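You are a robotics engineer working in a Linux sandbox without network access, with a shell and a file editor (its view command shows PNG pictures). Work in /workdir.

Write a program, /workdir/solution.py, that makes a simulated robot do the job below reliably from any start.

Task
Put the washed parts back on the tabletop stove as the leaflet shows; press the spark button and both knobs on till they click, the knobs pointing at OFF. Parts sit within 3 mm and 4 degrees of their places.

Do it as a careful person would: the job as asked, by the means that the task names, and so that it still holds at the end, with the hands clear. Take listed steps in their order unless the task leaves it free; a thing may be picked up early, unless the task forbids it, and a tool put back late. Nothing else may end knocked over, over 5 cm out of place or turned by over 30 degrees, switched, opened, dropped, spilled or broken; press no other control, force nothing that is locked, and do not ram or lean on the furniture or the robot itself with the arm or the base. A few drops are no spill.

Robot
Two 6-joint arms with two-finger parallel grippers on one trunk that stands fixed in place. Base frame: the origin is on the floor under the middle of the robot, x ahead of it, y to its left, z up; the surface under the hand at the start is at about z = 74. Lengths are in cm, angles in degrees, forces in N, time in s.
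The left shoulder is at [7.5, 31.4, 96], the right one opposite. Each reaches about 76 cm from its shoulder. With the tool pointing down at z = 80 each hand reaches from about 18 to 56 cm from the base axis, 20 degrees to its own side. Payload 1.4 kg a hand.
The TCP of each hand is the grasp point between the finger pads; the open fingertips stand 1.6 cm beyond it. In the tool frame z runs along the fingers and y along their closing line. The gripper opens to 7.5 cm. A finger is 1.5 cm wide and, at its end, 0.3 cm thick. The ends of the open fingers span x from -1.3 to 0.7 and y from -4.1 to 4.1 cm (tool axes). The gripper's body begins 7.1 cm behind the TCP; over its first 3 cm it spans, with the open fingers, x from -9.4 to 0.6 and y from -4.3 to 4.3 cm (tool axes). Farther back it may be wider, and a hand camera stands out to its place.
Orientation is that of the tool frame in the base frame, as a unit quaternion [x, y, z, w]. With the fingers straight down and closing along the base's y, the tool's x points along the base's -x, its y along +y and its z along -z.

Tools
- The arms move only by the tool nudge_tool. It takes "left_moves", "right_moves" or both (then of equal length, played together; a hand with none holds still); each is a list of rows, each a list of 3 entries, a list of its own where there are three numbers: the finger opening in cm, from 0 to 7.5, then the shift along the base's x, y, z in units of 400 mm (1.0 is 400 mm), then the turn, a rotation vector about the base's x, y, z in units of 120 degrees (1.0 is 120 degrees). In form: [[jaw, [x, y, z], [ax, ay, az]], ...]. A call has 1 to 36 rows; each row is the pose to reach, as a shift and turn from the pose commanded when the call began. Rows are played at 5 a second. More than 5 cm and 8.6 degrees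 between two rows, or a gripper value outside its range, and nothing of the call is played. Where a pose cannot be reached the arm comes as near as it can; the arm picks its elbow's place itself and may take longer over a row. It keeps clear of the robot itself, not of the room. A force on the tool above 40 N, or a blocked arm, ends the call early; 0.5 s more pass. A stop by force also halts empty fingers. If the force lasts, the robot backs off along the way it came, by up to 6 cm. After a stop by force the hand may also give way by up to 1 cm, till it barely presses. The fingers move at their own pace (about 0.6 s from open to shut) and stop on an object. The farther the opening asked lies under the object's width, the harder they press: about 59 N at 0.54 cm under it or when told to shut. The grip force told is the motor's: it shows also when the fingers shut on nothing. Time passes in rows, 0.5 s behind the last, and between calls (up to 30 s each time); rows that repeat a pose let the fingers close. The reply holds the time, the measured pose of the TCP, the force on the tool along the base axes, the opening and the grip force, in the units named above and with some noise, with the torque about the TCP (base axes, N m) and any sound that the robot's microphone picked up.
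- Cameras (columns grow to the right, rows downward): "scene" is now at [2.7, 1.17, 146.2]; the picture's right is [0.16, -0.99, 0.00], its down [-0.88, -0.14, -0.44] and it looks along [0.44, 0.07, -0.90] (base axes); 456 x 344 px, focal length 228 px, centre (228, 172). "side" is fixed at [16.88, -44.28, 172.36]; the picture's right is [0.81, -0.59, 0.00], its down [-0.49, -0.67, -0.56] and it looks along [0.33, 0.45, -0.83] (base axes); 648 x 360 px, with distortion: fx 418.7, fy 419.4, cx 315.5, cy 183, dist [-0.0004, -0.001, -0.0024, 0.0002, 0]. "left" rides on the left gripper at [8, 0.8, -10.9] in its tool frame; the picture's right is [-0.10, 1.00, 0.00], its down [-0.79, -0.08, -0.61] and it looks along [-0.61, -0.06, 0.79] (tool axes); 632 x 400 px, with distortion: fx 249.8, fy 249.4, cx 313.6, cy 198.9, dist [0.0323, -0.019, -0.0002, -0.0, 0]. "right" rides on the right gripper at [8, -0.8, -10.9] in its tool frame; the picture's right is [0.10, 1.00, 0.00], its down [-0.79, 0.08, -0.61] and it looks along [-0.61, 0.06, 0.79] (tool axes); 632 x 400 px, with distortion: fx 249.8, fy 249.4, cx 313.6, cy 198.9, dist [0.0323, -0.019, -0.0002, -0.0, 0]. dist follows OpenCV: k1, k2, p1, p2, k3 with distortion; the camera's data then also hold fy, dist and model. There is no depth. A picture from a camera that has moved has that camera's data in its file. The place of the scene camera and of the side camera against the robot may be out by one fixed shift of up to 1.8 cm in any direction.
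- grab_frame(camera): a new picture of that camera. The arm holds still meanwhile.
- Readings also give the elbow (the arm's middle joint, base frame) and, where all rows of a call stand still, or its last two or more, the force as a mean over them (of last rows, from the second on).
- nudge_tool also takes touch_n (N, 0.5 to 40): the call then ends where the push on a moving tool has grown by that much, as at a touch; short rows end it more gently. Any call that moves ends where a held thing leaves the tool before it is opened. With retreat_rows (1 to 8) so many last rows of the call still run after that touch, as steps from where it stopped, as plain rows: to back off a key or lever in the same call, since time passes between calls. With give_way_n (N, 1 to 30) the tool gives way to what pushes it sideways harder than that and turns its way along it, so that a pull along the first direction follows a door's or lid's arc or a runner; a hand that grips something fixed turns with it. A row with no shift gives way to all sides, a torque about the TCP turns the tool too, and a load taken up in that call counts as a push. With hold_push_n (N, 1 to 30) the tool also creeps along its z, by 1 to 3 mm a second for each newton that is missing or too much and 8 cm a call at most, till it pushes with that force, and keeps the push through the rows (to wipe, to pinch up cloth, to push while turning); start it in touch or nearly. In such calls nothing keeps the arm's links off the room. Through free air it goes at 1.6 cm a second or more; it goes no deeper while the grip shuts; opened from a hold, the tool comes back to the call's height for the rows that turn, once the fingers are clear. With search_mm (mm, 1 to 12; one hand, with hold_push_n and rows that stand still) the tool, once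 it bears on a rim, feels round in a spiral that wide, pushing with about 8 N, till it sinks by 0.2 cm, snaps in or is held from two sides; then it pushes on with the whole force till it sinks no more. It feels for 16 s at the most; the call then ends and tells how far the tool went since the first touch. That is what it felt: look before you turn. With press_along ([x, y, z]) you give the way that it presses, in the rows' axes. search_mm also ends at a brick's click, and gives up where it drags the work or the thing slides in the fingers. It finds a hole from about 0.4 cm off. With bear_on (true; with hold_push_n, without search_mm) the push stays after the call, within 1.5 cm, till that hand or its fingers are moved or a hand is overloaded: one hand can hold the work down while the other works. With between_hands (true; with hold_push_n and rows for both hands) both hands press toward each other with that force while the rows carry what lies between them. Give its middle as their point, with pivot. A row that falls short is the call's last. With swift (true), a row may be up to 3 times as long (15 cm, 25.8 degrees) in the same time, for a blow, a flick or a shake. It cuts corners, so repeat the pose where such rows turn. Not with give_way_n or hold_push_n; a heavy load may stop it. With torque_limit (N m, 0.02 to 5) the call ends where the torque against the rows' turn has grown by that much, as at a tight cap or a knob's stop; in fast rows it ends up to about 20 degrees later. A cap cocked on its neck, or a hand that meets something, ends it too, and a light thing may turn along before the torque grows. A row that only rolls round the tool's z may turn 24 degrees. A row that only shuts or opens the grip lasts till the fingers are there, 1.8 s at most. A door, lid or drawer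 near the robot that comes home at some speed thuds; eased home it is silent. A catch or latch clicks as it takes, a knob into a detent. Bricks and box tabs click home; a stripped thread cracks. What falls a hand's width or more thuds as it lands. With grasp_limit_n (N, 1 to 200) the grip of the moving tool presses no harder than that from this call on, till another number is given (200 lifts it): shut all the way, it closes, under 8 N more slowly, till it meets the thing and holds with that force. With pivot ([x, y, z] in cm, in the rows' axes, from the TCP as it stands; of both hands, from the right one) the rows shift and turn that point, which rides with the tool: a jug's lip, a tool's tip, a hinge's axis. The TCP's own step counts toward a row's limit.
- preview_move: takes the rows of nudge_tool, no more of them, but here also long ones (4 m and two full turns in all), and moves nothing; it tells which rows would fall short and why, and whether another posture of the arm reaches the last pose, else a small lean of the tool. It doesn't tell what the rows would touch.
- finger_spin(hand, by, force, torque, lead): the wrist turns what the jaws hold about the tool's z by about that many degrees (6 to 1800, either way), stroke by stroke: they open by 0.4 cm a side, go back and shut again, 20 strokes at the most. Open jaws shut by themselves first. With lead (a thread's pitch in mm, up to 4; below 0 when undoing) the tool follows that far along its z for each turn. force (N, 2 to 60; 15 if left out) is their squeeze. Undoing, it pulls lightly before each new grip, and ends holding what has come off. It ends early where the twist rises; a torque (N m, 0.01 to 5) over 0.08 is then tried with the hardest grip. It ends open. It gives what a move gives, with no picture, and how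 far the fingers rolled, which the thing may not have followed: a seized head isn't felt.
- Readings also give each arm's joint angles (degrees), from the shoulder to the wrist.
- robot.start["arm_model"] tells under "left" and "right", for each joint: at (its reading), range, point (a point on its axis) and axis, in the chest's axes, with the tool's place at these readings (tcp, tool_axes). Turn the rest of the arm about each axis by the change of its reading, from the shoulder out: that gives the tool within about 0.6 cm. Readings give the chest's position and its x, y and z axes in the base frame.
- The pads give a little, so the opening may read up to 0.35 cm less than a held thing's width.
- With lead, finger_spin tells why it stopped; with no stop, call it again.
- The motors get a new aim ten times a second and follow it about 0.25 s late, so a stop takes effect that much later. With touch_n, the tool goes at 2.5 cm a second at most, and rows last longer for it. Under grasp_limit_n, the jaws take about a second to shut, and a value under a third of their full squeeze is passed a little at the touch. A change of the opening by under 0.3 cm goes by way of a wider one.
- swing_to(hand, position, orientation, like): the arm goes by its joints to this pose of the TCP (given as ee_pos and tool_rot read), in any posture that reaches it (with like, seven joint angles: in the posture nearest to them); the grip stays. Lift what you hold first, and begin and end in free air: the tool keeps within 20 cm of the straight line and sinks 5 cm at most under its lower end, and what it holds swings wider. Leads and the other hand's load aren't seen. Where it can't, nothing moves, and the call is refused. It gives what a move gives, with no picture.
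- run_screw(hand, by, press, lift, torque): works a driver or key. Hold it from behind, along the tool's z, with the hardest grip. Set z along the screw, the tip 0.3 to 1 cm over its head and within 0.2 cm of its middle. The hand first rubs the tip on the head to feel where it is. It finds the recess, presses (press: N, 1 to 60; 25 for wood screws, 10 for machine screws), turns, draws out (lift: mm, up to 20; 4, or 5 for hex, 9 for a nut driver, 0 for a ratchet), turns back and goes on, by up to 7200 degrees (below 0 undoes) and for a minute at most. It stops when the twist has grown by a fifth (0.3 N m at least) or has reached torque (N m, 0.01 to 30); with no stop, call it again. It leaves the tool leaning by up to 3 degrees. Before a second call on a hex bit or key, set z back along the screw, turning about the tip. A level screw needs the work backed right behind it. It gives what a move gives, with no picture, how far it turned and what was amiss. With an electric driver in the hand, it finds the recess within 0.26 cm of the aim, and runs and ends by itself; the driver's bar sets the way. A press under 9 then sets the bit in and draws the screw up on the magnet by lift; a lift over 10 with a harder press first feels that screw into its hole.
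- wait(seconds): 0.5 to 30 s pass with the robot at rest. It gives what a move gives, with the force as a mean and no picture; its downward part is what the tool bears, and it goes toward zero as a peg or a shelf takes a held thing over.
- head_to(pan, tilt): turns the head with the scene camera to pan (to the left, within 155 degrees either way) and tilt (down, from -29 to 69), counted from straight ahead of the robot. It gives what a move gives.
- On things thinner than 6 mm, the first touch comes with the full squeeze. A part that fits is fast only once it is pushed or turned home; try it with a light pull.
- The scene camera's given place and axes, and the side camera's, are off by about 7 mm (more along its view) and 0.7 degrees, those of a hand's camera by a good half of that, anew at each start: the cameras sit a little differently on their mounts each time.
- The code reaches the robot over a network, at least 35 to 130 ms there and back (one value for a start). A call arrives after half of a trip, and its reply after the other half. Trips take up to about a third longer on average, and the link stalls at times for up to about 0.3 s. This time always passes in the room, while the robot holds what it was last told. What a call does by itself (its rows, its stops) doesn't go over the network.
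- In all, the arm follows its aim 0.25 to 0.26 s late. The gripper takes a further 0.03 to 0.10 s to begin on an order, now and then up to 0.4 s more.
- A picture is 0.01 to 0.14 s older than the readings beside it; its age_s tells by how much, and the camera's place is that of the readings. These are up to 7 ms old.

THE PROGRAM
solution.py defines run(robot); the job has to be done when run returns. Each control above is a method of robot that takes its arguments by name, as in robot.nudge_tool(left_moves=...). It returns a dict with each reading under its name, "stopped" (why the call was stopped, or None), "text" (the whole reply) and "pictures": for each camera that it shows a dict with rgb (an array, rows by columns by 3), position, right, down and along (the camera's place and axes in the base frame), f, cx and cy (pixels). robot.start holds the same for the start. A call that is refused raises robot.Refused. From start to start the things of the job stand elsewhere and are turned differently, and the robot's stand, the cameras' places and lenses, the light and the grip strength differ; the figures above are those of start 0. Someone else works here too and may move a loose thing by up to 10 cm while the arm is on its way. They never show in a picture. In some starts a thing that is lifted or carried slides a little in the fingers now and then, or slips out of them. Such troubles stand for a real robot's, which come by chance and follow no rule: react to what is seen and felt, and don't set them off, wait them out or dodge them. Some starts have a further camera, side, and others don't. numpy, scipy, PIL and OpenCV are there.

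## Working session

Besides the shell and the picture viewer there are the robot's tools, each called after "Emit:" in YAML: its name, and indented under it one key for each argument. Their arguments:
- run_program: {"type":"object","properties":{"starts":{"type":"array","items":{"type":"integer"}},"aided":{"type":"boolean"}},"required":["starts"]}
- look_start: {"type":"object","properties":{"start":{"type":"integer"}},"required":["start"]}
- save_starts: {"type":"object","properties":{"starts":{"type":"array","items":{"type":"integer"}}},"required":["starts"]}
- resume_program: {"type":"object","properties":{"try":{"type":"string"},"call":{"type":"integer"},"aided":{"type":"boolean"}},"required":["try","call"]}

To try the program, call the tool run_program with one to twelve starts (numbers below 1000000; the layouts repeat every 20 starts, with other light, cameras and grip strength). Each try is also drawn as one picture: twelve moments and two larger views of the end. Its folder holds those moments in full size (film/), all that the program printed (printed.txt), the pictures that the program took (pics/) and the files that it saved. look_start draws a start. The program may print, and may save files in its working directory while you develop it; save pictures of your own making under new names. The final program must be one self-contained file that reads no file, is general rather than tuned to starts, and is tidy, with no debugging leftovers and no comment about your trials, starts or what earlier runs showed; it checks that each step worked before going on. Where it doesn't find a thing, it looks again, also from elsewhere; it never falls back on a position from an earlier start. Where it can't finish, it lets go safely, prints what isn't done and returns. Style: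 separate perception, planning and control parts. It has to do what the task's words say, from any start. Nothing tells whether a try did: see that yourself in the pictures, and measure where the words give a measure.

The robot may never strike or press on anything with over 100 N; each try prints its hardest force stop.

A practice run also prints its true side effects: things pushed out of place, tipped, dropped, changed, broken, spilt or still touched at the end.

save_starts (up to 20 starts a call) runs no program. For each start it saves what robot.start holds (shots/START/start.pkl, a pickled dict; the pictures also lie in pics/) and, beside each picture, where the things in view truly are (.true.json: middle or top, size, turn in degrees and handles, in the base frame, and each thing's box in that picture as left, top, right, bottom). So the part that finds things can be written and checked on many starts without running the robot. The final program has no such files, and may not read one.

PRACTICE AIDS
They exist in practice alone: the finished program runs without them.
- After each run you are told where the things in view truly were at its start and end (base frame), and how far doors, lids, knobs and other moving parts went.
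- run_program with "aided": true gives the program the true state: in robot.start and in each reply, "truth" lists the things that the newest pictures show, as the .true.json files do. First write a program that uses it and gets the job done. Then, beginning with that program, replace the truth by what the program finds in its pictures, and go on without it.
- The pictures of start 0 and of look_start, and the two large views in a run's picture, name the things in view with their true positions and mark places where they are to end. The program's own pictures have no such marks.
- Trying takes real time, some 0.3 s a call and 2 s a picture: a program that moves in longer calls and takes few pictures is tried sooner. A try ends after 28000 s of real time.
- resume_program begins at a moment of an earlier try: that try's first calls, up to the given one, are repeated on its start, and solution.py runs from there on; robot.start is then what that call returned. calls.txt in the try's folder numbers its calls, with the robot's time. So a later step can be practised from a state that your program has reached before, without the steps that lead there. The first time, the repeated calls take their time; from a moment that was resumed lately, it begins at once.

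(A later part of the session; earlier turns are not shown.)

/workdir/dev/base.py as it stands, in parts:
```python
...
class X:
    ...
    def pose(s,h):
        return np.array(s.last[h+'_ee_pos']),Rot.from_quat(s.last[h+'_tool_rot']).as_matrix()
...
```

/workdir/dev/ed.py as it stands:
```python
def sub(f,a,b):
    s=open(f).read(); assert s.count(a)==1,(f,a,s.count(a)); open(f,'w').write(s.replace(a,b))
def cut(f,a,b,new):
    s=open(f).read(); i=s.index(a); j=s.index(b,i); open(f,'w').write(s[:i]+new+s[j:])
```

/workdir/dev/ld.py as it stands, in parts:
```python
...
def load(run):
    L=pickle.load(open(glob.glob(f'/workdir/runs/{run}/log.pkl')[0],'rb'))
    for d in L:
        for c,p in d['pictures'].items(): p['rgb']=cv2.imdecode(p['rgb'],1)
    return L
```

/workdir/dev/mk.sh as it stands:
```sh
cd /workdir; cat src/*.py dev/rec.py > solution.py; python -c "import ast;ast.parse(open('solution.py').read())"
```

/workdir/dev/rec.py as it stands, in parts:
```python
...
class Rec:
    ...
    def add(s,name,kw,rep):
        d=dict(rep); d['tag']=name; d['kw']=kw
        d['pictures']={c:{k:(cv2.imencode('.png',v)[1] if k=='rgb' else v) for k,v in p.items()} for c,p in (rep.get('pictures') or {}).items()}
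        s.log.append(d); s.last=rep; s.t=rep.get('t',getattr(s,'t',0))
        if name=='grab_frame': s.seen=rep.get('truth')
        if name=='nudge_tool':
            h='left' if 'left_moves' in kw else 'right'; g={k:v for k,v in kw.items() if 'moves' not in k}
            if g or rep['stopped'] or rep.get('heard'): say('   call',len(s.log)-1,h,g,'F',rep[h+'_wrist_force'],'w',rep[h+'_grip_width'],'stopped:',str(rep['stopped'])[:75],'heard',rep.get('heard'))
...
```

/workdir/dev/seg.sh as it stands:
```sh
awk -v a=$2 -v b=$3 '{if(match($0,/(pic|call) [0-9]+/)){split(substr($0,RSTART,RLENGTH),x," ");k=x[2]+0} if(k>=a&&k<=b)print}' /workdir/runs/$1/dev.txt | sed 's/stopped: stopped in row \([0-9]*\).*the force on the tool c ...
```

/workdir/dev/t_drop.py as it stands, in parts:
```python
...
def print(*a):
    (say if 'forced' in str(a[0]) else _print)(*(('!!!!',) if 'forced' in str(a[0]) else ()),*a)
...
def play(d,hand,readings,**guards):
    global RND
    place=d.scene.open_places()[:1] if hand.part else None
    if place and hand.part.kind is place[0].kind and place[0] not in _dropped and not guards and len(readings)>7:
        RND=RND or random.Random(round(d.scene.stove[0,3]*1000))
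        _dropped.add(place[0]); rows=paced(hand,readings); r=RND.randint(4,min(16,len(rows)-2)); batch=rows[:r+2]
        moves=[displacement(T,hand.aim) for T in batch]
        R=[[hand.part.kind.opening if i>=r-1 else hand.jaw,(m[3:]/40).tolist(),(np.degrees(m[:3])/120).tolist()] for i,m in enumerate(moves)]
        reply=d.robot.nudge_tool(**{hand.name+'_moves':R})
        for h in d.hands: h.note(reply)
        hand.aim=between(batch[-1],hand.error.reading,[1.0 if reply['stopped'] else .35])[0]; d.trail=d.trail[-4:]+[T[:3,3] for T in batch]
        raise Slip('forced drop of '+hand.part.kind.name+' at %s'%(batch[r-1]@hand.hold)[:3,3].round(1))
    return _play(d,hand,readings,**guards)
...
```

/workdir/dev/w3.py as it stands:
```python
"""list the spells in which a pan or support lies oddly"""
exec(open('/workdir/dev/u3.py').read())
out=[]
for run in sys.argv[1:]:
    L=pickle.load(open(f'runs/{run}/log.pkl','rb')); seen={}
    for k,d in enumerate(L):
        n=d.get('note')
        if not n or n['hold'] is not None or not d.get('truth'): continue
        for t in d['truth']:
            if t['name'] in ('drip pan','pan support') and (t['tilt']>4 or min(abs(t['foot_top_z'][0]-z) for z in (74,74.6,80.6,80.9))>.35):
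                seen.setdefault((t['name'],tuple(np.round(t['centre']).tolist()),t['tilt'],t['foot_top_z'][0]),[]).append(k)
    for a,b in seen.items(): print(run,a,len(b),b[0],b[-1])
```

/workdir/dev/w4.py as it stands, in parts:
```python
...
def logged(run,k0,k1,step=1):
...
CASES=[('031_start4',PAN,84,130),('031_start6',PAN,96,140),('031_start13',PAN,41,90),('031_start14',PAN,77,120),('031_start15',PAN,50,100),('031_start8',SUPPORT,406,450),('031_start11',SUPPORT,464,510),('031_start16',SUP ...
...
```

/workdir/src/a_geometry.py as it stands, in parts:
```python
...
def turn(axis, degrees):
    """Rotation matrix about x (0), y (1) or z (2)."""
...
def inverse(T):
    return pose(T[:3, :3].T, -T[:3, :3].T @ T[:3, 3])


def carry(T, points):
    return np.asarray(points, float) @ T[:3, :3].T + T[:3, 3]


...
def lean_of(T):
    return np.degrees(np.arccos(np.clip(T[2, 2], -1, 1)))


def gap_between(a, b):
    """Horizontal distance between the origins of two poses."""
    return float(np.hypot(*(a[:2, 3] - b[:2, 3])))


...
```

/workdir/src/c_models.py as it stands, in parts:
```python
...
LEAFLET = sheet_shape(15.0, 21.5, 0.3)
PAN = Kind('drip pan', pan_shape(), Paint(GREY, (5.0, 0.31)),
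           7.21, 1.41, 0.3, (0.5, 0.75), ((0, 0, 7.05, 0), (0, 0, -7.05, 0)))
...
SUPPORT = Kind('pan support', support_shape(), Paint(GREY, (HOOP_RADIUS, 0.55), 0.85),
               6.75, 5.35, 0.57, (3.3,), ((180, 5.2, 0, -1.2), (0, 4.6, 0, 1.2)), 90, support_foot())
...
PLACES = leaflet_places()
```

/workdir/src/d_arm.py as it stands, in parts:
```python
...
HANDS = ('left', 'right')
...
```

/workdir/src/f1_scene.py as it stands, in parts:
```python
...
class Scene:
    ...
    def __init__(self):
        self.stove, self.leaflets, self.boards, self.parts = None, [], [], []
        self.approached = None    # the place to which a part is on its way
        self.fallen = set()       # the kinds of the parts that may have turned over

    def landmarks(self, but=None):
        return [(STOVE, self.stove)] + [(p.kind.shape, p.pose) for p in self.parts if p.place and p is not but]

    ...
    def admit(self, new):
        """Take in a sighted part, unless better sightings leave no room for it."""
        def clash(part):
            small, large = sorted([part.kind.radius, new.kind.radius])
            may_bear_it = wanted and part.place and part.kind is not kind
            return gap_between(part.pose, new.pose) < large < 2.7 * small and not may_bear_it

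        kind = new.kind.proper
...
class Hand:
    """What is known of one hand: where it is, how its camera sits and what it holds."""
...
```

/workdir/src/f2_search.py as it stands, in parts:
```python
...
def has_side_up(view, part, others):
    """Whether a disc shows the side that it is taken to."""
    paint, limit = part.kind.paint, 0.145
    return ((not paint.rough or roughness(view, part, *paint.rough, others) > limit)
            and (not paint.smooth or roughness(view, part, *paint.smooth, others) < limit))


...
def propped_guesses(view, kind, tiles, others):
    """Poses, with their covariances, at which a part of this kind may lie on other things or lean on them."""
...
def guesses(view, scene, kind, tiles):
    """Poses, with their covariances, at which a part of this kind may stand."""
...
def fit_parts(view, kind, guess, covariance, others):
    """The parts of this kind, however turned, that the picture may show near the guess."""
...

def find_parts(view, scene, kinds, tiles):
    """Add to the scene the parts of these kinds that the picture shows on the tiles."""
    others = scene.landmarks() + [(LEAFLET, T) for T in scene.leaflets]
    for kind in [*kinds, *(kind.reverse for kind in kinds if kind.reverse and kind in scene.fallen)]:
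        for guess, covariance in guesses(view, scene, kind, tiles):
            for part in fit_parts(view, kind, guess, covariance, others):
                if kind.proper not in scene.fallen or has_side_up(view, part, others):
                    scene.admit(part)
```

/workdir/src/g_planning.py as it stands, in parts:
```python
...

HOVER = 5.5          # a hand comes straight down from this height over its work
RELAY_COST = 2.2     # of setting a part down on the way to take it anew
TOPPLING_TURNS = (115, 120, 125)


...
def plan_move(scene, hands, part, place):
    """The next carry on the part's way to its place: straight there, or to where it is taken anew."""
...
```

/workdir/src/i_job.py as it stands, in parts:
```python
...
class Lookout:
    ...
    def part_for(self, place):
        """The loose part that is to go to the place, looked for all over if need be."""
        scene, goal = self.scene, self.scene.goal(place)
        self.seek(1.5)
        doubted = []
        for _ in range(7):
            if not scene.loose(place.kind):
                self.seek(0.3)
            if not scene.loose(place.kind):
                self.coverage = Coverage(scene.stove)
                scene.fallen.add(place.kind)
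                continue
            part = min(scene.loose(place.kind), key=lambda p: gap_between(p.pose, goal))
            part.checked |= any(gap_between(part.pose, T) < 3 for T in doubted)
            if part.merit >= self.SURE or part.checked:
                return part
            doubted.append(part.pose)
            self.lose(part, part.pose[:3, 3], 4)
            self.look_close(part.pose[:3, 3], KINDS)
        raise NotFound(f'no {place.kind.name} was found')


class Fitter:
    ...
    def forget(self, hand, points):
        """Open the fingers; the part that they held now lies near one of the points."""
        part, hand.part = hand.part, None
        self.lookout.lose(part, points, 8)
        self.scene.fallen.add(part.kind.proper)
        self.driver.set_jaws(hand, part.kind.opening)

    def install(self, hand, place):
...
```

```bash
cd /workdir && python - <<'E'
exec(open('dev/ed.py').read())
f='src/f2_search.py'
s=open(f).read(); i=s.index('def find_parts(')
open(f,'w').write(s[:i]+'''def find_parts(view, scene, kinds, tiles):
    """Add to the scene the parts of these kinds that the picture shows on the tiles."""
    def try_out(kind, trials, least_merit):
        for guess, covariance in trials:
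            for part in fit_parts(view, kind, guess, covariance, others):
                if part.merit > least_merit and (kind.proper not in scene.fallen or has_side_up(view, part, others)):
                    scene.admit(part)

    others, missing = scene.landmarks() + [(LEAFLET, T) for T in scene.leaflets], scene.missing()
    for kind in [*kinds, *(kind.reverse for kind in kinds if kind.reverse and kind in scene.fallen)]:
        try_out(kind, guesses(view, scene, kind, tiles), 0.0)
        if kind in missing and kind in scene.propped:
            try_out(kind, propped_guesses(view, kind, tiles, others), 1.0)
''')
f='src/f1_scene.py'
sub(f,'''        self.fallen = set()       # the kinds of the parts that may have turned over
''','''        self.fallen = set()       # the kinds of the parts that may have turned over,
        self.propped = set()      # and of those that may lie on other things
''')
sub(f,'''        def clash(part):
            small, large = sorted([part.kind.radius, new.kind.radius])
            may_bear_it = wanted and part.place and part.kind is not kind
            return gap_between(part.pose, new.pose) < large < 2.7 * small and not may_bear_it
''','''        def lies_over(upper, lower):
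            return upper.kind in self.propped and carry(inverse(upper.pose), lower.pose[:3, 3])[2] < -0.7

        def clash(part):
            small, large = sorted([part.kind.radius, new.kind.radius])
            stacked = part.kind is not kind and (wanted and part.place or lies_over(part, new) or lies_over(new, part))
            return gap_between(part.pose, new.pose) < large < 2.7 * small and not stacked
''')
f='src/i_job.py'
sub(f,'''                scene.fallen.add(place.kind)
''','''                (scene.propped if place.kind in scene.fallen else scene.fallen).add(place.kind)
''')
sub(f,'''        self.scene.fallen.add(part.kind.proper)
        self.driver.set_jaws''','''        self.scene.fallen.add(part.kind.proper)
        self.scene.propped |= {part.kind} & {PAN, SUPPORT}
        self.driver.set_jaws''')
sub('src/g_planning.py','''HOVER = 5.5          # a hand comes straight down from this height over its work
RELAY_COST = 2.2     # of setting a part down on the way to take it anew
TOPPLING_TURNS = (115, 120, 125)
''','''HOVER = 5.5                         # a hand comes straight down from this height over its work
RELAY_COST = 2.2                    # of setting a part down on the way to take it anew
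TOPPLING_TURNS = (115, 120, 125)    # by which a disc is turned before it is let fall over
''')
E
cat > dev/w6.py <<'E'
__name__='x'; exec(open('/workdir/dev/w4.py').read())
for run,kind,k0,k1 in [CASES[int(a)] for a in sys.argv[1:]]:
    m=0
    for k,d,v,sc,tiles,q,M in logged(run,k0,k1+60):
        if q.max()<.15: continue
        sc.fallen={kind}; sc.propped={kind}; before=list(sc.parts)
        if kind not in sc.missing(): continue
        find_parts(v,sc,[kind],tiles[q>.15])
        new=[p for p in sc.parts if p not in before]; gone=[p.kind.name for p in before if p not in sc.parts]
        if new:
            p=new[-1]; hands=[]
            L0=pickle.load(open(f'runs/{run}/log.pkl','rb')); hands=[Hand(h,L0[0],v.picture) for h in HANDS]
            for h in hands: h.mount=pose(turn(1,-37.5)@turn(2,90),(8,.8,-10.9))
            mv=plan_move(sc,hands,p,[pl for pl in PLACES if pl.kind is kind][sum(x.kind is kind and bool(x.place) for x in sc.parts)])
            print(run,k,[('m%.2f l%.0f'%(p.merit,lean_of(p.pose)),p.pose[:3,3].round(1)) for p in new],gone,'cost %.1f'%mv.cost,mv.hand.name,bool(mv.place)); m+=1
            if m>=2: break
E
export OMP_NUM_THREADS=1; time (python dev/w6.py 0 1 2 3 > /tmp/a.txt &  python dev/w6.py 4 5 6 7 > /tmp/b.txt; wait); cat /tmp/a.txt /tmp/b.txt | sed 's/array//g'
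```

```text
031_start4 84 [('m1.10 l16', ([ 54.6, -32.1,  76.8]))] [] cost 0.3 right True
031_start4 97 [('m1.13 l16', ([ 54.5, -32.2,  76.5]))] [] cost 0.3 right True
031_start6 96 [('m1.26 l11', ([ 53.1, -15. ,  76. ]))] [] cost 0.7 right True
031_start6 98 [('m1.15 l11', ([ 53.1, -14.9,  76. ]))] [] cost 0.7 right True
031_start13 41 [('m1.43 l6', ([44.1, 29.9, 76.3]))] [] cost 0.0 left True
031_start13 99 [('m1.31 l15', ([43.9, 30. , 76.2]))] [] cost 0.3 left True
031_start14 77 [('m1.09 l8', ([ 54.2, -19.1,  75.5]))] [] cost 0.3 right True
031_start14 79 [('m1.29 l8', ([ 54.2, -19.1,  75.5]))] [] cost 0.3 right True
031_start15 50 [('m1.28 l12', ([51.7, 36.9, 76.1]))] [] cost 0.1 left True
031_start15 52 [('m1.30 l12', ([51.7, 36.9, 76.2]))] [] cost 0.1 left True
031_start8 406 [('m1.50 l29', ([38.5, 31.8, 77.9]))] [] cost 0.8 left True
031_start8 415 [('m1.55 l0', ([ 28.4, -29.8,  74.7]))] ['pan support'] cost 3.9 right False
031_start11 466 [('m1.65 l32', ([ 39.9, -15.4,  78.1]))] [] cost 0.9 right True
031_start11 479 [('m1.03 l31', ([ 40. , -15.4,  78.1]))] [] cost 0.9 right True
031_start16 480 [('m1.57 l40', ([ 50.7, -13.1,  78.9]))] [] cost 1.8 right True
031_start16 482 [('m1.58 l40', ([ 50.7, -13.1,  78.8]))] [] cost 1.8 right True
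real	0m53.627s
user	1m21.220s
sys	0m1.474s
```

```bash
cd /workdir && sed 's/if place and hand.part.kind is place\[0\].kind/if place and hand.part.kind in (PAN,SUPPORT) and hand.part.kind is place[0].kind/' dev/t_drop.py > dev/t_drop2.py && sh dev/mk.sh && cat dev/t_drop2.py >> solution.py
```

```text
(no output)
```

Emit:
run_program:
  starts: [6,8,11,13,14,15,16,17]
  aided: true

```text
start 6: the program ran to its end; ended at 634 s after 433 calls; force stops 0; side effects: none; picture: runs/032_start6/film.png
truly, at the start (base frame, cm): tabletop stove middle [45.7, 13.0, 78.3], turned -90.0 degrees; drip pan middle [55.6, 53.4, 75.3], turned -92.0 degrees; pan support middle [36.3, 54.0, 77.3], turned -92.0 degrees; large burner head middle [59.1, 38.6, 75.7], turned -92.0 degrees; large flame ring middle [46.8, -11.5, 75.2], turned -48.0 degrees; large burner cap middle [41.1, 39.2, 75.3], turned -92.0 degrees; drip pan middle [57.5, -35.3, 75.3], turned 93.0 degrees; pan support middle [34.7, -28.2, 77.3], turned 10.0 degrees; small burner head middle [59.6, -13.2, 75.7], turned -90.0 degrees; small flame ring middle [50.1, 38.9, 75.2], turned -92.0 degrees; small burner cap middle [70.6, -12.6, 74.7], turned -168.0 degrees; stove knob middle [33.7, 43.5, 76.0], turned -162.0 degrees; stove knob middle [35.7, -13.8, 76.0], turned -110.0 degrees; spark button middle [45.5, -23.7, 75.6], turned 91.0 degrees; teal draining board middle [45.9, 48.0, 74.3], turned -92.0 degrees; green draining board middle [46.1, -22.2, 74.3], turned -90.0 degrees
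truly, at the end (base frame, cm): tabletop stove middle [45.6, 13.0, 78.3], turned -90.0 degrees; drip pan middle [49.0, 22.6, 81.3], turned -74.0 degrees; pan support middle [49.1, 22.5, 83.6], turned 180.0 degrees; large burner head middle [49.0, 22.6, 82.5], turned -115.0 degrees; large flame ring middle [49.0, 22.5, 83.6], turned -49.0 degrees; large burner cap middle [49.0, 22.6, 84.4], turned -119.0 degrees; drip pan middle [48.9, 3.5, 81.3], turned 61.0 degrees; pan support middle [49.0, 3.4, 83.6], turned 0.0 degrees; small burner head middle [49.0, 3.4, 82.5], turned -68.0 degrees; small flame ring middle [49.0, 3.5, 83.6], turned -130.0 degrees; small burner cap middle [49.0, 3.5, 84.4], turned -157.0 degrees; stove knob middle [36.2, 22.5, 82.0], turned -89.0 degrees; stove knob middle [36.2, 3.5, 82.0], turned -92.0 degrees; spark button middle [36.2, 13.0, 81.6], turned 133.0 degrees; teal draining board middle [45.9, 48.0, 74.3], turned -92.0 degrees; green draining board middle [46.1, -22.2, 74.3], turned -90.0 degrees
[434] All parts are in their places.

start 8: the program ran to its end; ended at 924 s after 319 calls; force stops 0; side effects: none; picture: runs/032_start8/film.png
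truly, at the start (base frame, cm): tabletop stove middle [40.6, 8.0, 78.3], turned -90.0 degrees; drip pan middle [50.6, 48.9, 75.3], turned -90.0 degrees; pan support middle [31.3, 48.9, 77.3], turned -90.0 degrees; large burner head middle [54.6, 34.2, 75.7], turned -90.0 degrees; large flame ring middle [43.0, -38.9, 75.2], turned 28.0 degrees; large burner cap middle [36.6, 34.2, 75.3], turned -90.0 degrees; drip pan middle [60.2, -35.0, 75.2], turned -61.0 degrees; pan support middle [28.7, -29.4, 77.3], turned -5.0 degrees; small burner head middle [58.4, -17.4, 75.7], turned -176.0 degrees; small flame ring middle [45.6, 34.2, 75.2], turned -90.0 degrees; small burner cap middle [46.1, -22.5, 75.3], turned -83.0 degrees; stove knob middle [24.0, 35.0, 76.0], turned 66.0 degrees; stove knob middle [38.2, -14.9, 76.0], turned -120.0 degrees; spark button middle [41.1, -30.0, 75.6], turned 102.0 degrees; green draining board middle [41.1, -27.2, 74.3], turned -90.0 degrees; teal draining board middle [41.1, 43.2, 74.3], turned -90.0 degrees
truly, at the end (base frame, cm): tabletop stove middle [40.6, 8.0, 78.3], turned -90.0 degrees; drip pan middle [44.0, 17.5, 81.3], turned -178.0 degrees; pan support middle [31.3, 48.9, 77.3], turned -90.0 degrees; large burner head middle [54.6, 34.2, 75.7], turned -90.0 degrees; large flame ring middle [43.0, -38.9, 75.2], turned 28.0 degrees; large burner cap middle [36.6, 34.2, 75.3], turned -90.0 degrees; drip pan middle [58.4, -32.4, 75.3], turned -64.0 degrees; pan support middle [28.7, -29.4, 77.3], turned -5.0 degrees; small burner head middle [58.4, -17.4, 75.7], turned -176.0 degrees; small flame ring middle [45.6, 34.2, 75.2], turned -90.0 degrees; small burner cap middle [46.1, -22.5, 75.3], turned -83.0 degrees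; stove knob middle [24.0, 35.0, 76.0], turned 66.0 degrees; stove knob middle [38.2, -14.9, 76.0], turned -120.0 degrees; spark button middle [41.1, -30.0, 75.6], turned 102.0 degrees; teal draining board middle [41.1, 43.2, 74.3], turned -90.0 degrees; green draining board middle [41.1, -27.2, 74.3], turned -90.0 degrees
[319] no drip pan was found
[320] Not done: right drip pan, left large burner head, right small burner head, left large flame ring, right small flame ring, left large burner cap, right small burner cap, left pan support, right pan support, left stove knob, right stove knob, spark button.

start 11: the program ran to its end; ended at 652 s after 455 calls; force stops 0; side effects: none; picture: runs/032_start11/film.png
truly, at the start (base frame, cm): tabletop stove middle [40.6, 8.0, 78.3], turned -90.0 degrees; drip pan middle [51.6, 48.1, 75.3], turned -92.0 degrees; pan support middle [32.3, 48.7, 77.3], turned -92.0 degrees; large burner head middle [55.1, 33.2, 75.7], turned -92.0 degrees; large flame ring middle [45.6, -18.2, 75.2], turned -90.0 degrees; large burner cap middle [37.1, 33.8, 75.3], turned -92.0 degrees; drip pan middle [58.8, -33.7, 75.3], turned -156.0 degrees; pan support middle [31.3, -32.9, 77.3], turned -90.0 degrees; small burner head middle [43.0, -34.4, 75.7], turned 94.0 degrees; small flame ring middle [46.1, 33.5, 75.2], turned -92.0 degrees; small burner cap middle [60.5, -20.3, 74.7], turned 1.0 degrees; stove knob middle [24.6, 31.0, 76.0], turned 147.0 degrees; stove knob middle [28.8, -14.5, 76.0], turned 97.0 degrees; spark button middle [44.9, -29.3, 75.6], turned 71.0 degrees; green draining board middle [41.1, -27.2, 74.3], turned -90.0 degrees; teal draining board middle [41.9, 42.7, 74.3], turned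 -92.0 degrees
truly, at the end (base frame, cm): tabletop stove middle [40.6, 8.0, 78.3], turned -90.0 degrees; drip pan middle [43.9, 17.5, 81.3], turned -89.0 degrees; pan support middle [43.9, 17.5, 83.6], turned -90.0 degrees; large burner head middle [43.9, 17.5, 82.5], turned -114.0 degrees; large flame ring middle [44.0, 17.5, 83.6], turned -10.0 degrees; large burner cap middle [43.9, 17.4, 84.4], turned -122.0 degrees; drip pan middle [44.0, -1.6, 81.3], turned -147.0 degrees; pan support middle [44.0, -1.6, 83.6], turned -90.0 degrees; small burner head middle [44.0, -1.5, 82.5], turned 114.0 degrees; small flame ring middle [44.1, -1.5, 83.6], turned -142.0 degrees; small burner cap middle [44.0, -1.5, 84.4], turned 29.0 degrees; stove knob middle [31.2, 17.5, 82.0], turned -88.0 degrees; stove knob middle [31.2, -1.5, 82.0], turned -88.0 degrees; spark button middle [31.2, 8.0, 81.6], turned 130.0 degrees; teal draining board middle [41.9, 42.7, 74.3], turned -92.0 degrees; green draining board middle [41.1, -27.2, 74.3], turned -90.0 degrees
[456] All parts are in their places.

start 13: the program ran to its end; ended at 544 s after 380 calls; force stops 0; side effects: none; picture: runs/032_start13/film.png
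truly, at the start (base frame, cm): tabletop stove middle [35.7, 3.0, 78.3], turned -90.0 degrees; drip pan middle [46.9, 44.0, 75.3], turned -89.0 degrees; pan support middle [27.6, 43.6, 77.3], turned -89.0 degrees; large burner head middle [51.2, 29.4, 75.7], turned -89.0 degrees; large flame ring middle [29.1, -24.2, 75.2], turned -125.0 degrees; large burner cap middle [33.2, 29.0, 75.3], turned -89.0 degrees; drip pan middle [44.2, -39.2, 75.3], turned -92.0 degrees; pan support middle [27.8, -46.8, 77.3], turned 84.0 degrees; small burner head middle [57.6, -36.0, 75.1], turned 126.0 degrees; small flame ring middle [42.2, 29.2, 75.2], turned -89.0 degrees; small burner cap middle [21.3, -20.2, 75.3], turned 79.0 degrees; stove knob middle [24.5, 31.6, 76.0], turned -10.0 degrees; stove knob middle [21.0, -26.9, 76.0], turned -72.0 degrees; spark button middle [34.9, -31.4, 75.6], turned -92.0 degrees; green draining board middle [34.9, -33.2, 74.3], turned -92.0 degrees; teal draining board middle [37.5, 38.1, 74.3], turned -89.0 degrees
truly, at the end (base frame, cm): tabletop stove middle [35.6, 3.0, 78.3], turned -90.0 degrees; drip pan middle [39.0, 12.6, 81.3], turned -118.0 degrees; pan support middle [39.1, 12.5, 83.6], turned -180.0 degrees; large burner head middle [39.0, 12.5, 82.5], turned -119.0 degrees; large flame ring middle [38.9, 12.5, 83.6], turned -135.0 degrees; large burner cap middle [39.0, 12.5, 84.4], turned -118.0 degrees; drip pan middle [39.0, -6.5, 81.3], turned 15.0 degrees; pan support middle [39.1, -6.4, 83.6], turned 180.0 degrees; small burner head middle [39.0, -6.5, 82.5], turned 176.0 degrees; small flame ring middle [39.0, -6.4, 83.6], turned -133.0 degrees; small burner cap middle [38.9, -6.4, 84.4], turned 70.0 degrees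; stove knob middle [26.2, 12.5, 82.0], turned -89.0 degrees; stove knob middle [26.2, -6.5, 82.0], turned -90.0 degrees; spark button middle [26.2, 3.0, 81.6], turned -32.0 degrees; teal draining board middle [37.5, 38.1, 74.3], turned -89.0 degrees; green draining board middle [34.9, -33.2, 74.3], turned -92.0 degrees
[381] All parts are in their places.

start 14: the program ran to its end; ended at 1494 s after 1031 calls; force stops 0; side effects: none; picture: runs/032_start14/film.png
truly, at the start (base frame, cm): tabletop stove middle [45.7, 8.0, 78.3], turned -90.0 degrees; drip pan middle [55.6, 48.9, 75.3], turned -90.0 degrees; pan support middle [36.3, 48.9, 77.3], turned -90.0 degrees; large burner head middle [59.6, 34.2, 75.7], turned -90.0 degrees; large flame ring middle [50.8, -16.8, 75.2], turned -18.0 degrees; large burner cap middle [41.6, 34.2, 75.3], turned -90.0 degrees; drip pan middle [58.5, -34.4, 75.3], turned -13.0 degrees; pan support middle [34.7, -36.6, 77.3], turned 16.0 degrees; small burner head middle [64.9, -18.4, 75.5], turned -46.0 degrees; small flame ring middle [50.6, 34.2, 75.2], turned -90.0 degrees; small burner cap middle [41.6, -18.2, 75.3], turned -90.0 degrees; stove knob middle [28.9, 36.0, 76.0], turned 167.0 degrees; stove knob middle [34.4, -16.7, 76.0], turned 18.0 degrees; spark button middle [46.1, -25.4, 75.6], turned -90.0 degrees; green draining board middle [46.1, -27.2, 74.3], turned -90.0 degrees; teal draining board middle [46.1, 43.2, 74.3], turned -90.0 degrees
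truly, at the end (base frame, cm): tabletop stove middle [45.7, 8.0, 78.3], turned -90.0 degrees; drip pan middle [49.0, 17.5, 81.3], turned -106.0 degrees; pan support middle [49.1, 17.5, 83.6], turned -180.0 degrees; large burner head middle [49.1, 17.5, 82.5], turned -137.0 degrees; large flame ring middle [49.0, 17.5, 83.6], turned 113.0 degrees; large burner cap middle [49.0, 17.6, 84.4], turned -120.0 degrees; drip pan middle [49.0, -1.6, 81.3], turned 13.0 degrees; pan support middle [48.9, -1.5, 83.6], turned 90.0 degrees; small burner head middle [49.0, -1.4, 82.5], turned -25.0 degrees; small flame ring middle [49.1, -1.4, 83.6], turned -129.0 degrees; small burner cap middle [49.2, -1.4, 84.4], turned -10.0 degrees; stove knob middle [36.2, 17.5, 82.0], turned -89.0 degrees; stove knob middle [36.2, -1.5, 82.0], turned -91.0 degrees; spark button middle [37.1, 2.5, 81.7], turned 139.0 degrees; teal draining board middle [46.1, 43.2, 74.3], turned -90.0 degrees; green draining board middle [46.1, -27.2, 74.3], turned -90.0 degrees
[115] the large burner head has slipped from the fingers; trying again
[287] the small burner cap is not where it was; trying again
[541] the spark button does not go home; trying again
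[549] the spark button is not seen in the fingers; trying again
[573] the fingers did not shut on the spark button; trying again
[644] the spark button does not go home; trying again
[701] the spark button does not go home; trying again
[790] the spark button does not go home; trying again
[856] the spark button does not go home; trying again
[858] the right hand did not get through; trying again
[966] the spark button does not go home; trying again
[1019] the spark button does not go home; trying again
[1032] Not done: spark button.

start 15: the program ran to its end; ended at 1249 s after 569 calls; force stops 0; side effects: none; picture: runs/032_start15/film.png
truly, at the start (base frame, cm): tabletop stove middle [45.7, 8.0, 78.3], turned -90.0 degrees; drip pan middle [55.6, 48.9, 75.3], turned -90.0 degrees; pan support middle [36.3, 48.9, 77.3], turned -90.0 degrees; large burner head middle [59.6, 34.2, 75.7], turned -90.0 degrees; large flame ring middle [50.6, -18.2, 75.2], turned -90.0 degrees; large burner cap middle [41.6, 34.2, 75.3], turned -90.0 degrees; drip pan middle [54.0, -37.7, 75.3], turned 10.0 degrees; pan support middle [36.3, -32.9, 77.3], turned -90.0 degrees; small burner head middle [69.3, -30.0, 75.1], turned 126.0 degrees; small flame ring middle [50.6, 34.2, 75.2], turned -90.0 degrees; small burner cap middle [41.6, -18.2, 75.3], turned -90.0 degrees; stove knob middle [33.1, 36.7, 76.0], turned 137.0 degrees; stove knob middle [27.9, -19.1, 75.9], turned 14.0 degrees; spark button middle [36.5, -20.8, 75.6], turned -16.0 degrees; green draining board middle [46.1, -27.2, 74.3], turned -90.0 degrees; teal draining board middle [46.1, 43.2, 74.3], turned -90.0 degrees
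truly, at the end (base frame, cm): tabletop stove middle [45.7, 8.0, 78.3], turned -90.0 degrees; drip pan middle [49.0, 17.6, 81.3], turned -103.0 degrees; pan support middle [57.6, 42.8, 77.3], turned 58.0 degrees; large burner head middle [49.0, 17.5, 82.5], turned -110.0 degrees; large flame ring middle [49.0, 17.5, 83.6], turned -79.0 degrees; large burner cap middle [49.1, 17.5, 84.4], turned -100.0 degrees; drip pan middle [49.1, -1.5, 81.3], turned 21.0 degrees; pan support middle [48.9, 17.6, 83.6], turned 0.0 degrees; small burner head middle [49.0, -1.5, 82.5], turned 156.0 degrees; small flame ring middle [49.0, -1.4, 83.6], turned -130.0 degrees; small burner cap middle [49.0, -1.4, 84.4], turned -79.0 degrees; stove knob middle [33.1, 36.7, 76.0], turned 137.0 degrees; stove knob middle [27.9, -19.1, 75.9], turned 14.0 degrees; spark button middle [36.5, -20.8, 75.6], turned -16.0 degrees; teal draining board middle [46.1, 43.2, 74.3], turned -90.0 degrees; green draining board middle [46.1, -27.2, 74.3], turned -90.0 degrees
[569] no pan support was found
[570] Not done: right pan support, left stove knob, right stove knob, spark button.

start 16: the program ran to its end; ended at 597 s after 414 calls; force stops 0; side effects: none; picture: runs/032_start16/film.png
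truly, at the start (base frame, cm): tabletop stove middle [50.7, 8.0, 78.3], turned -90.0 degrees; drip pan middle [60.6, 48.9, 75.3], turned -90.0 degrees; pan support middle [41.3, 48.9, 77.3], turned -90.0 degrees; large burner head middle [64.6, 34.2, 75.7], turned -90.0 degrees; large flame ring middle [73.9, -16.8, 74.6], turned 160.0 degrees; large burner cap middle [46.6, 34.2, 75.3], turned -90.0 degrees; drip pan middle [58.6, -39.6, 75.3], turned 11.0 degrees; pan support middle [40.6, -37.3, 77.3], turned -178.0 degrees; small burner head middle [64.6, -18.2, 75.7], turned -90.0 degrees; small flame ring middle [55.6, 34.2, 75.2], turned -90.0 degrees; small burner cap middle [57.8, -18.6, 75.3], turned 132.0 degrees; stove knob middle [37.6, 34.2, 76.0], turned -90.0 degrees; stove knob middle [33.4, -9.9, 75.4], turned -15.0 degrees; spark button middle [51.3, -20.1, 75.6], turned 1.0 degrees; green draining board middle [51.1, -27.2, 74.3], turned -90.0 degrees; teal draining board middle [51.1, 43.2, 74.3], turned -90.0 degrees
truly, at the end (base frame, cm): tabletop stove middle [50.7, 8.0, 78.3], turned -90.0 degrees; drip pan middle [54.0, 17.6, 81.3], turned -151.0 degrees; pan support middle [54.1, 17.5, 83.6], turned -180.0 degrees; large burner head middle [54.0, 17.5, 82.5], turned -106.0 degrees; large flame ring middle [54.0, 17.5, 83.6], turned -141.0 degrees; large burner cap middle [53.9, 17.5, 84.4], turned -111.0 degrees; drip pan middle [54.0, -1.6, 81.3], turned -4.0 degrees; pan support middle [54.0, -1.4, 83.6], turned -90.0 degrees; small burner head middle [54.0, -1.5, 82.5], turned -73.0 degrees; small flame ring middle [53.9, -1.5, 83.6], turned -129.0 degrees; small burner cap middle [54.0, -1.5, 84.4], turned 151.0 degrees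; stove knob middle [41.2, 17.5, 82.0], turned -89.0 degrees; stove knob middle [41.2, -1.5, 82.0], turned -91.0 degrees; spark button middle [41.2, 8.0, 81.6], turned 44.0 degrees; teal draining board middle [51.1, 43.2, 74.3], turned -90.0 degrees; green draining board middle [51.1, -27.2, 74.3], turned -90.0 degrees
[415] All parts are in their places.

start 17: the program ran to its end; ended at 723 s after 459 calls; force stops 0; side effects: none; picture: runs/032_start17/film.png
truly, at the start (base frame, cm): tabletop stove middle [45.7, 13.0, 78.3], turned -90.0 degrees; drip pan middle [55.6, 53.9, 75.3], turned -90.0 degrees; pan support middle [36.3, 53.9, 77.3], turned -90.0 degrees; large burner head middle [59.6, 39.2, 75.7], turned -90.0 degrees; large flame ring middle [49.5, -14.5, 75.2], turned -90.0 degrees; large burner cap middle [41.6, 39.2, 75.3], turned -90.0 degrees; drip pan middle [63.2, -32.5, 75.3], turned 54.0 degrees; pan support middle [34.5, -33.3, 77.3], turned 82.0 degrees; small burner head middle [70.5, -14.6, 75.1], turned -109.0 degrees; small flame ring middle [50.6, 39.2, 75.2], turned -90.0 degrees; small burner cap middle [29.6, -19.3, 75.3], turned 97.0 degrees; stove knob middle [33.9, 42.9, 76.0], turned -129.0 degrees; stove knob middle [32.1, -11.6, 76.0], turned 143.0 degrees; spark button middle [52.3, -19.8, 75.6], turned 95.0 degrees; green draining board middle [45.0, -23.5, 74.3], turned -90.0 degrees; teal draining board middle [46.1, 48.2, 74.3], turned -90.0 degrees
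truly, at the end (base frame, cm): tabletop stove middle [45.7, 13.0, 78.3], turned -90.0 degrees; drip pan middle [49.0, 22.5, 81.3], turned -119.0 degrees; pan support middle [49.0, 22.5, 83.6], turned -180.0 degrees; large burner head middle [49.0, 22.6, 82.5], turned -110.0 degrees; large flame ring middle [49.0, 22.5, 83.6], turned -20.0 degrees; large burner cap middle [49.0, 22.5, 84.4], turned -120.0 degrees; drip pan middle [49.0, 3.5, 81.3], turned 71.0 degrees; pan support middle [49.0, 3.4, 83.6], turned 90.0 degrees; small burner head middle [49.0, 3.5, 82.5], turned -69.0 degrees; small flame ring middle [49.1, 3.6, 83.6], turned -131.0 degrees; small burner cap middle [49.1, 3.5, 84.4], turned 127.0 degrees; stove knob middle [36.2, 22.5, 82.0], turned -89.0 degrees; stove knob middle [36.2, 3.5, 82.0], turned -89.0 degrees; spark button middle [36.2, 13.0, 81.6], turned 134.0 degrees; teal draining board middle [46.1, 48.2, 74.3], turned -90.0 degrees; green draining board middle [45.0, -23.5, 74.3], turned -90.0 degrees
[460] All parts are in their places.
```

```bash
cd /workdir && export OMP_NUM_THREADS=1; python dev/w3.py 032_start{8,15}; sh dev/seg.sh 032_start14 478 580
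```

```text
032_start8 ('drip pan', (48.0, 36.0, 77.0), 13, 73.9) 4 52 58
032_start15 ('drip pan', (52.0, 34.0, 77.0), 6, 75.3) 5 50 58
032_start15 ('drip pan', (52.0, -18.0, 76.0), 9, 74.2) 5 93 101
032_start15 ('pan support', (58.0, 43.0, 77.0), 180, 74.6) 111 277 568
pic 478 r 0.83/3401 | rk button 0.56,0.70/43 [ 0.0 -0.0 -0.0 | 0.00 -0.00 -0.00] at 34.98 8.42 80.21 l4.9 y150.4 TRUE [36.3, 8.3] y-29.0 t87 z81.7 
pic 480 r 0.83/3498 | rk button 0.47,0.57/71 [-0.1 -0.4 -0.0 | 0.00  0.01 -0.02] at 34.85 8.45 80.65 l4.5 y150.4 TRUE [36.2, 8.3] y-29.0 t87 z82.1 
pic 482 r 0.82/3513 | rk button 0.49,0.69/73 [-0.0 -0.1 -0.0 | 0.01 -0.00  0.01] at 34.96 8.36 80.94 l4.0 y150.4 TRUE [36.3, 8.2] y-29.0 t87 z82.4 
   call 487 right {'touch_n': 8} F [0.2, 0.8, -0.4] w 1.95 
pic 488 r 0.82/3935 | rk button 0.62,0.61/82 [-0.0 -0.4 -0.0 | 0.01  0.01 -0.03] at 35.58 7.99 80.54 l0.2 y150.8 TRUE [36.7, 7.9] y-29.0 t87 z82.0 
     misfit 0.17 -0.09 0.2
   call 489 right {'hold_push_n': 8} F [-1.3, -1.5, 5.0] w 1.95 
   call 490 right {'hold_push_n': 14} F [-4.1, 2.9, 15.1] w 1.95 
   call 491 right {'hold_push_n': 22} F [-4.4, 0.3, 18.2] w 1.95 
pic 494 r 0.84/3245 | rk button 0.55,0.64/53 [ 0.2  0.1 -0.0 |-0.00 -0.00  0.03] at 34.61 8.66 80.52 l5.4 y150.7 TRUE [36.0, 8.5] y-29.0 t87 z82.0 
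pic 496 r 0.82/3338 | rk button 0.53,0.57/73 [-0.0  0.1  0.0 | 0.02 -0.02  0.03] at 34.47 8.70 80.80 l4.9 y150.8 TRUE [35.8, 8.5] y-29.0 t87 z82.2 
pic 498 r 0.83/3401 | rk button 0.56,0.58/71 [-0.1  0.2  0.0 | 0.00 -0.01  0.02] at 34.64 8.60 81.19 l4.0 y150.5 TRUE [35.9, 8.5] y-29.0 t87 z82.6 
   call 503 right {'touch_n': 8} F [0.0, -0.2, 0.3] w 1.95 
pic 504 r 0.82/3735 | rk button 0.59,0.56/80 [ 0.1  0.0 -0.0 |-0.00  0.00  0.01] at 35.26 8.20 80.63 l0.5 y150.9 TRUE [36.4, 8.2] y-29.0 t87 z82.0 
     misfit 0.21 0.00 0.5
   call 505 right {'hold_push_n': 8} F [-1.1, 1.2, 7.0] w 1.95 
   call 506 right {'hold_push_n': 14} F [-4.7, 0.4, 13.0] w 1.95 
   call 507 right {'hold_push_n': 22} F [-7.5, 1.1, 20.8] w 1.95 
pic 510 r 0.81/3530 | rk button 0.47,0.63/54 [-0.2 -0.1  0.0 |-0.01  0.01 -0.02] at 35.16 8.23 80.50 l3.6 y150.4 TRUE [36.5, 8.1] y-29.0 t87 z81.9 
pic 512 r 0.80/3723 | rk button 0.58,0.64/82 [-0.0 -0.5 -0.0 |-0.00  0.03 -0.04] at 35.28 8.28 80.87 l3.2 y150.4 TRUE [36.6, 8.1] y-29.0 t87 z82.3 
pic 514 r 0.81/3810 | rk button 0.46,0.62/82 [-0.0 -0.1  0.0 |-0.00 -0.01  0.00] at 35.41 8.10 81.11 l3.1 y150.3 TRUE [36.7, 8.0] y-29.0 t87 z82.5 
   call 519 right {'touch_n': 8} F [0.8, 0.9, 0.2] w 1.95 
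pic 520 r 0.83/4085 | rk button 0.60,0.61/82 [-0.0 -0.2 -0.0 | 0.01 -0.00 -0.02] at 35.96 7.81 80.59 l0.2 y150.8 TRUE [37.1, 7.7] y-29.0 t87 z82.0 
     misfit 0.13 -0.04 0.2
   call 521 right {'hold_push_n': 8} F [0.4, -2.4, 0.4] w 1.95 
   call 522 right {'hold_push_n': 14} F [-4.1, -0.9, 13.6] w 1.95 
   call 523 right {'hold_push_n': 22} F [-6.3, 0.4, 19.8] w 1.95 
pic 526 r 0.82/3454 | rk button 0.61,0.63/47 [ 0.0 -0.1 -0.0 |-0.00  0.00 -0.01] at 35.01 8.28 80.46 l4.2 y150.5 TRUE [36.4, 8.1] y-29.0 t88 z81.9 
pic 528 r 0.81/3437 | rk button 0.54,0.54/73 [ 0.0  0.0 -0.0 |-0.01 -0.00  0.02] at 34.87 8.36 80.87 l4.3 y150.6 TRUE [36.3, 8.2] y-29.0 t88 z82.2 
pic 530 r 0.81/3594 | rk button 0.55,0.59/75 [ 0.1  0.1 -0.0 | 0.01 -0.01  0.03] at 35.01 8.28 81.14 l3.6 y150.8 TRUE [36.3, 8.1] y-29.0 t88 z82.5 
   call 535 right {'touch_n': 8} F [-1.0, -0.6, 0.2] w 1.95 
pic 536 r 0.81/3935 | rk button 0.56,0.55/82 [ 0.0  0.0 -0.0 | 0.00 -0.01  0.01] at 35.56 8.04 80.67 l0.5 y150.9 TRUE [36.8, 8.0] y-29.0 t87 z82.1 
     misfit 0.18 0.04 0.5
   call 537 right {'hold_push_n': 8} F [-1.8, -1.0, 6.2] w 1.95 
   call 538 right {'hold_push_n': 14} F [-4.6, 0.6, 13.6] w 1.95 
   call 539 right {'hold_push_n': 22} F [-5.2, 0.4, 19.2] w 1.95 
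!!!! the spark button does not go home; trying again
   travel miss [-3.0 -2.4  0.1 |-0.63  0.38 -1.26] slack 3.53
pic 544 r 0.86/3740 | rk button 0.58,0.53/82 [-0.3  0.1 -0.0 |-0.04 -0.01  0.01] at 35.30 8.18 84.88 l4.1 y-49.1 TRUE [35.0, 8.6] y131.0 t87 z86.2 
   travel miss [-2.5 -1.9 -0.3 |-0.44  0.36 -1.20] slack 3.54
pic 546 r 0.88/3735 | rk button 0.56,0.57/82 [ 0.0  0.2 -0.0 |-0.02  0.00 -0.01] at 35.45 8.16 84.91 l3.1 y-49.6 TRUE [35.2, 8.5] y131.0 t87 z86.3 
   travel miss [-2.0 -1.4  0.0 |-0.35  0.26 -1.04] slack 3.49
pic 548 r 0.88/3764 | rk button 0.50,0.50/82 [ 0.0  0.0  0.0 | 0.00  0.00  0.00] at 35.57 8.15 85.17 l2.5 y-49.3 TRUE [35.4, 8.5] y131.0 t88 z86.5 NOT THERE
     SWUNG? False [0.57, 0.49, 0.67]
!!!! the spark button is not seen in the fingers; trying again
pic 552 r 0.84/4298 | rk button 0.61,0.58/82 [-0.1  0.6  0.0 |-0.03 -0.03  0.01] at 36.67 12.86 82.75 l0.9 y170.6 TRUE [37.9, 13.0] y-9.0 t88 z84.1 
   call 553 right {'touch_n': 8} F [0.6, 0.0, 0.4] w 1.95 
   jaws 4.0 -> 4.03
pic 556 r 0.86/4731 | rk button 0.76,0.89/91 [-0.5 -1.3 -0.0 |-0.37  0.21 -0.28] at 36.65 13.00 80.32 l1.4 y170.7 TRUE [37.1, 13.0] y-10.0 t88 z80.2 
pic 560 l 0.82/5641 | tove knob 0.88,0.88/265 [ 0.1 -0.3  0.3 |-0.04  0.03  0.03] at 35.60 17.57 80.62 l0.5 y0.8 TRUE [36.2, 17.5] y-89.0 t0 z80.6 
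     misfit 0.04 -0.01 0.5
 | n support 0.83,0.83/1007 [-0.3  0.1 -0.1 |-0.02 -0.06  0.02] at 48.48 17.66 80.97 l0.2 y135.8 TRUE [49.1, 17.5] y-180.0 t0 z80.9 
     misfit 0.07 0.07 0.2
pic 562 l 0.82/4980 | tove knob 0.98,0.98/36 [ 0.0 -0.0  0.0 |-0.08 -0.02  0.04] at 35.83 -1.48 80.63 l0.7 y1.8 TRUE [36.2, -1.5] y-91.0 t0 z80.6 
     misfit 0.04 -0.00 1.0
 | n support 0.90,0.90/1477 [ 0.1 -0.1 -0.0 |-0.02  0.02  0.04] at 48.53 -1.36 80.98 l0.1 y-134.4 TRUE [48.9, -1.5] y90.0 t0 z80.9 
     misfit 0.15 0.08 0.1
== spark button left cost 0.0 lean 1 twist 140 from [36.7 13.  80.3] direct
pic 564 l 0.80/4184 | rk button 0.64,0.65/67 [-0.1  0.3 -0.0 |-0.19 -0.10  0.02] at 36.46 12.90 80.33 l1.1 y170.7 TRUE [37.1, 13.0] y-10.0 t88 z80.2 
pic 566 l 0.80/3732 | rk button 0.47,0.55/84 [-0.2 -0.7  0.0 | 0.01  0.01  0.08] at 36.47 12.91 80.41 l1.8 y170.7 TRUE [37.1, 13.0] y-10.0 t88 z80.2 
   call 567 left {'touch_n': 10} F [0.8, -1.0, -0.4] w 3.99 
pic 568 l 0.77/2960 | rk button 0.64,0.65/89 [ 0.1  1.0 -0.0 |-0.13 -0.09 -0.02] at 36.34 12.82 80.39 l1.0 y170.7 TRUE [37.1, 13.0] y-10.0 t88 z80.2 
   jaws 0.0 -> 2.65
   jaws 4.0 -> 4.02
!!!! the fingers did not shut on the spark button; trying again
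   LOSE spark button [36.3 12.8 80.4] 4
pic 575 l 0.84/5090
     admit spark button m1.21 at 36.4 12.8 80.5 l2 TRUE [36.9, 12.9] y-12.0 t88 z80.2
== spark button left cost 0.8 lean 2 twist 60 from [36.4 12.8 80.5] direct
pic 577 l 0.85/3838 | rk button 0.76,0.78/93 [-1.3 -11.0  0.2 | 0.30  0.12  0.03] at 36.66 12.93 80.58 l13.2 y0.1 TRUE [36.9, 12.9] y-12.0 t88 z80.2 
pic 579 l 0.81/3119 | rk button 0.76,0.76/109 [-1.0 -1.1 -0.2 |-0.00  0.04 -0.00] at 36.66 12.97 80.57 l14.5 y0.0 TRUE [36.9, 12.9] y-12.0 t88 z80.2 
   call 580 left {'touch_n': 10} F [0.6, 0.2, 4.3] w 3.98 
```

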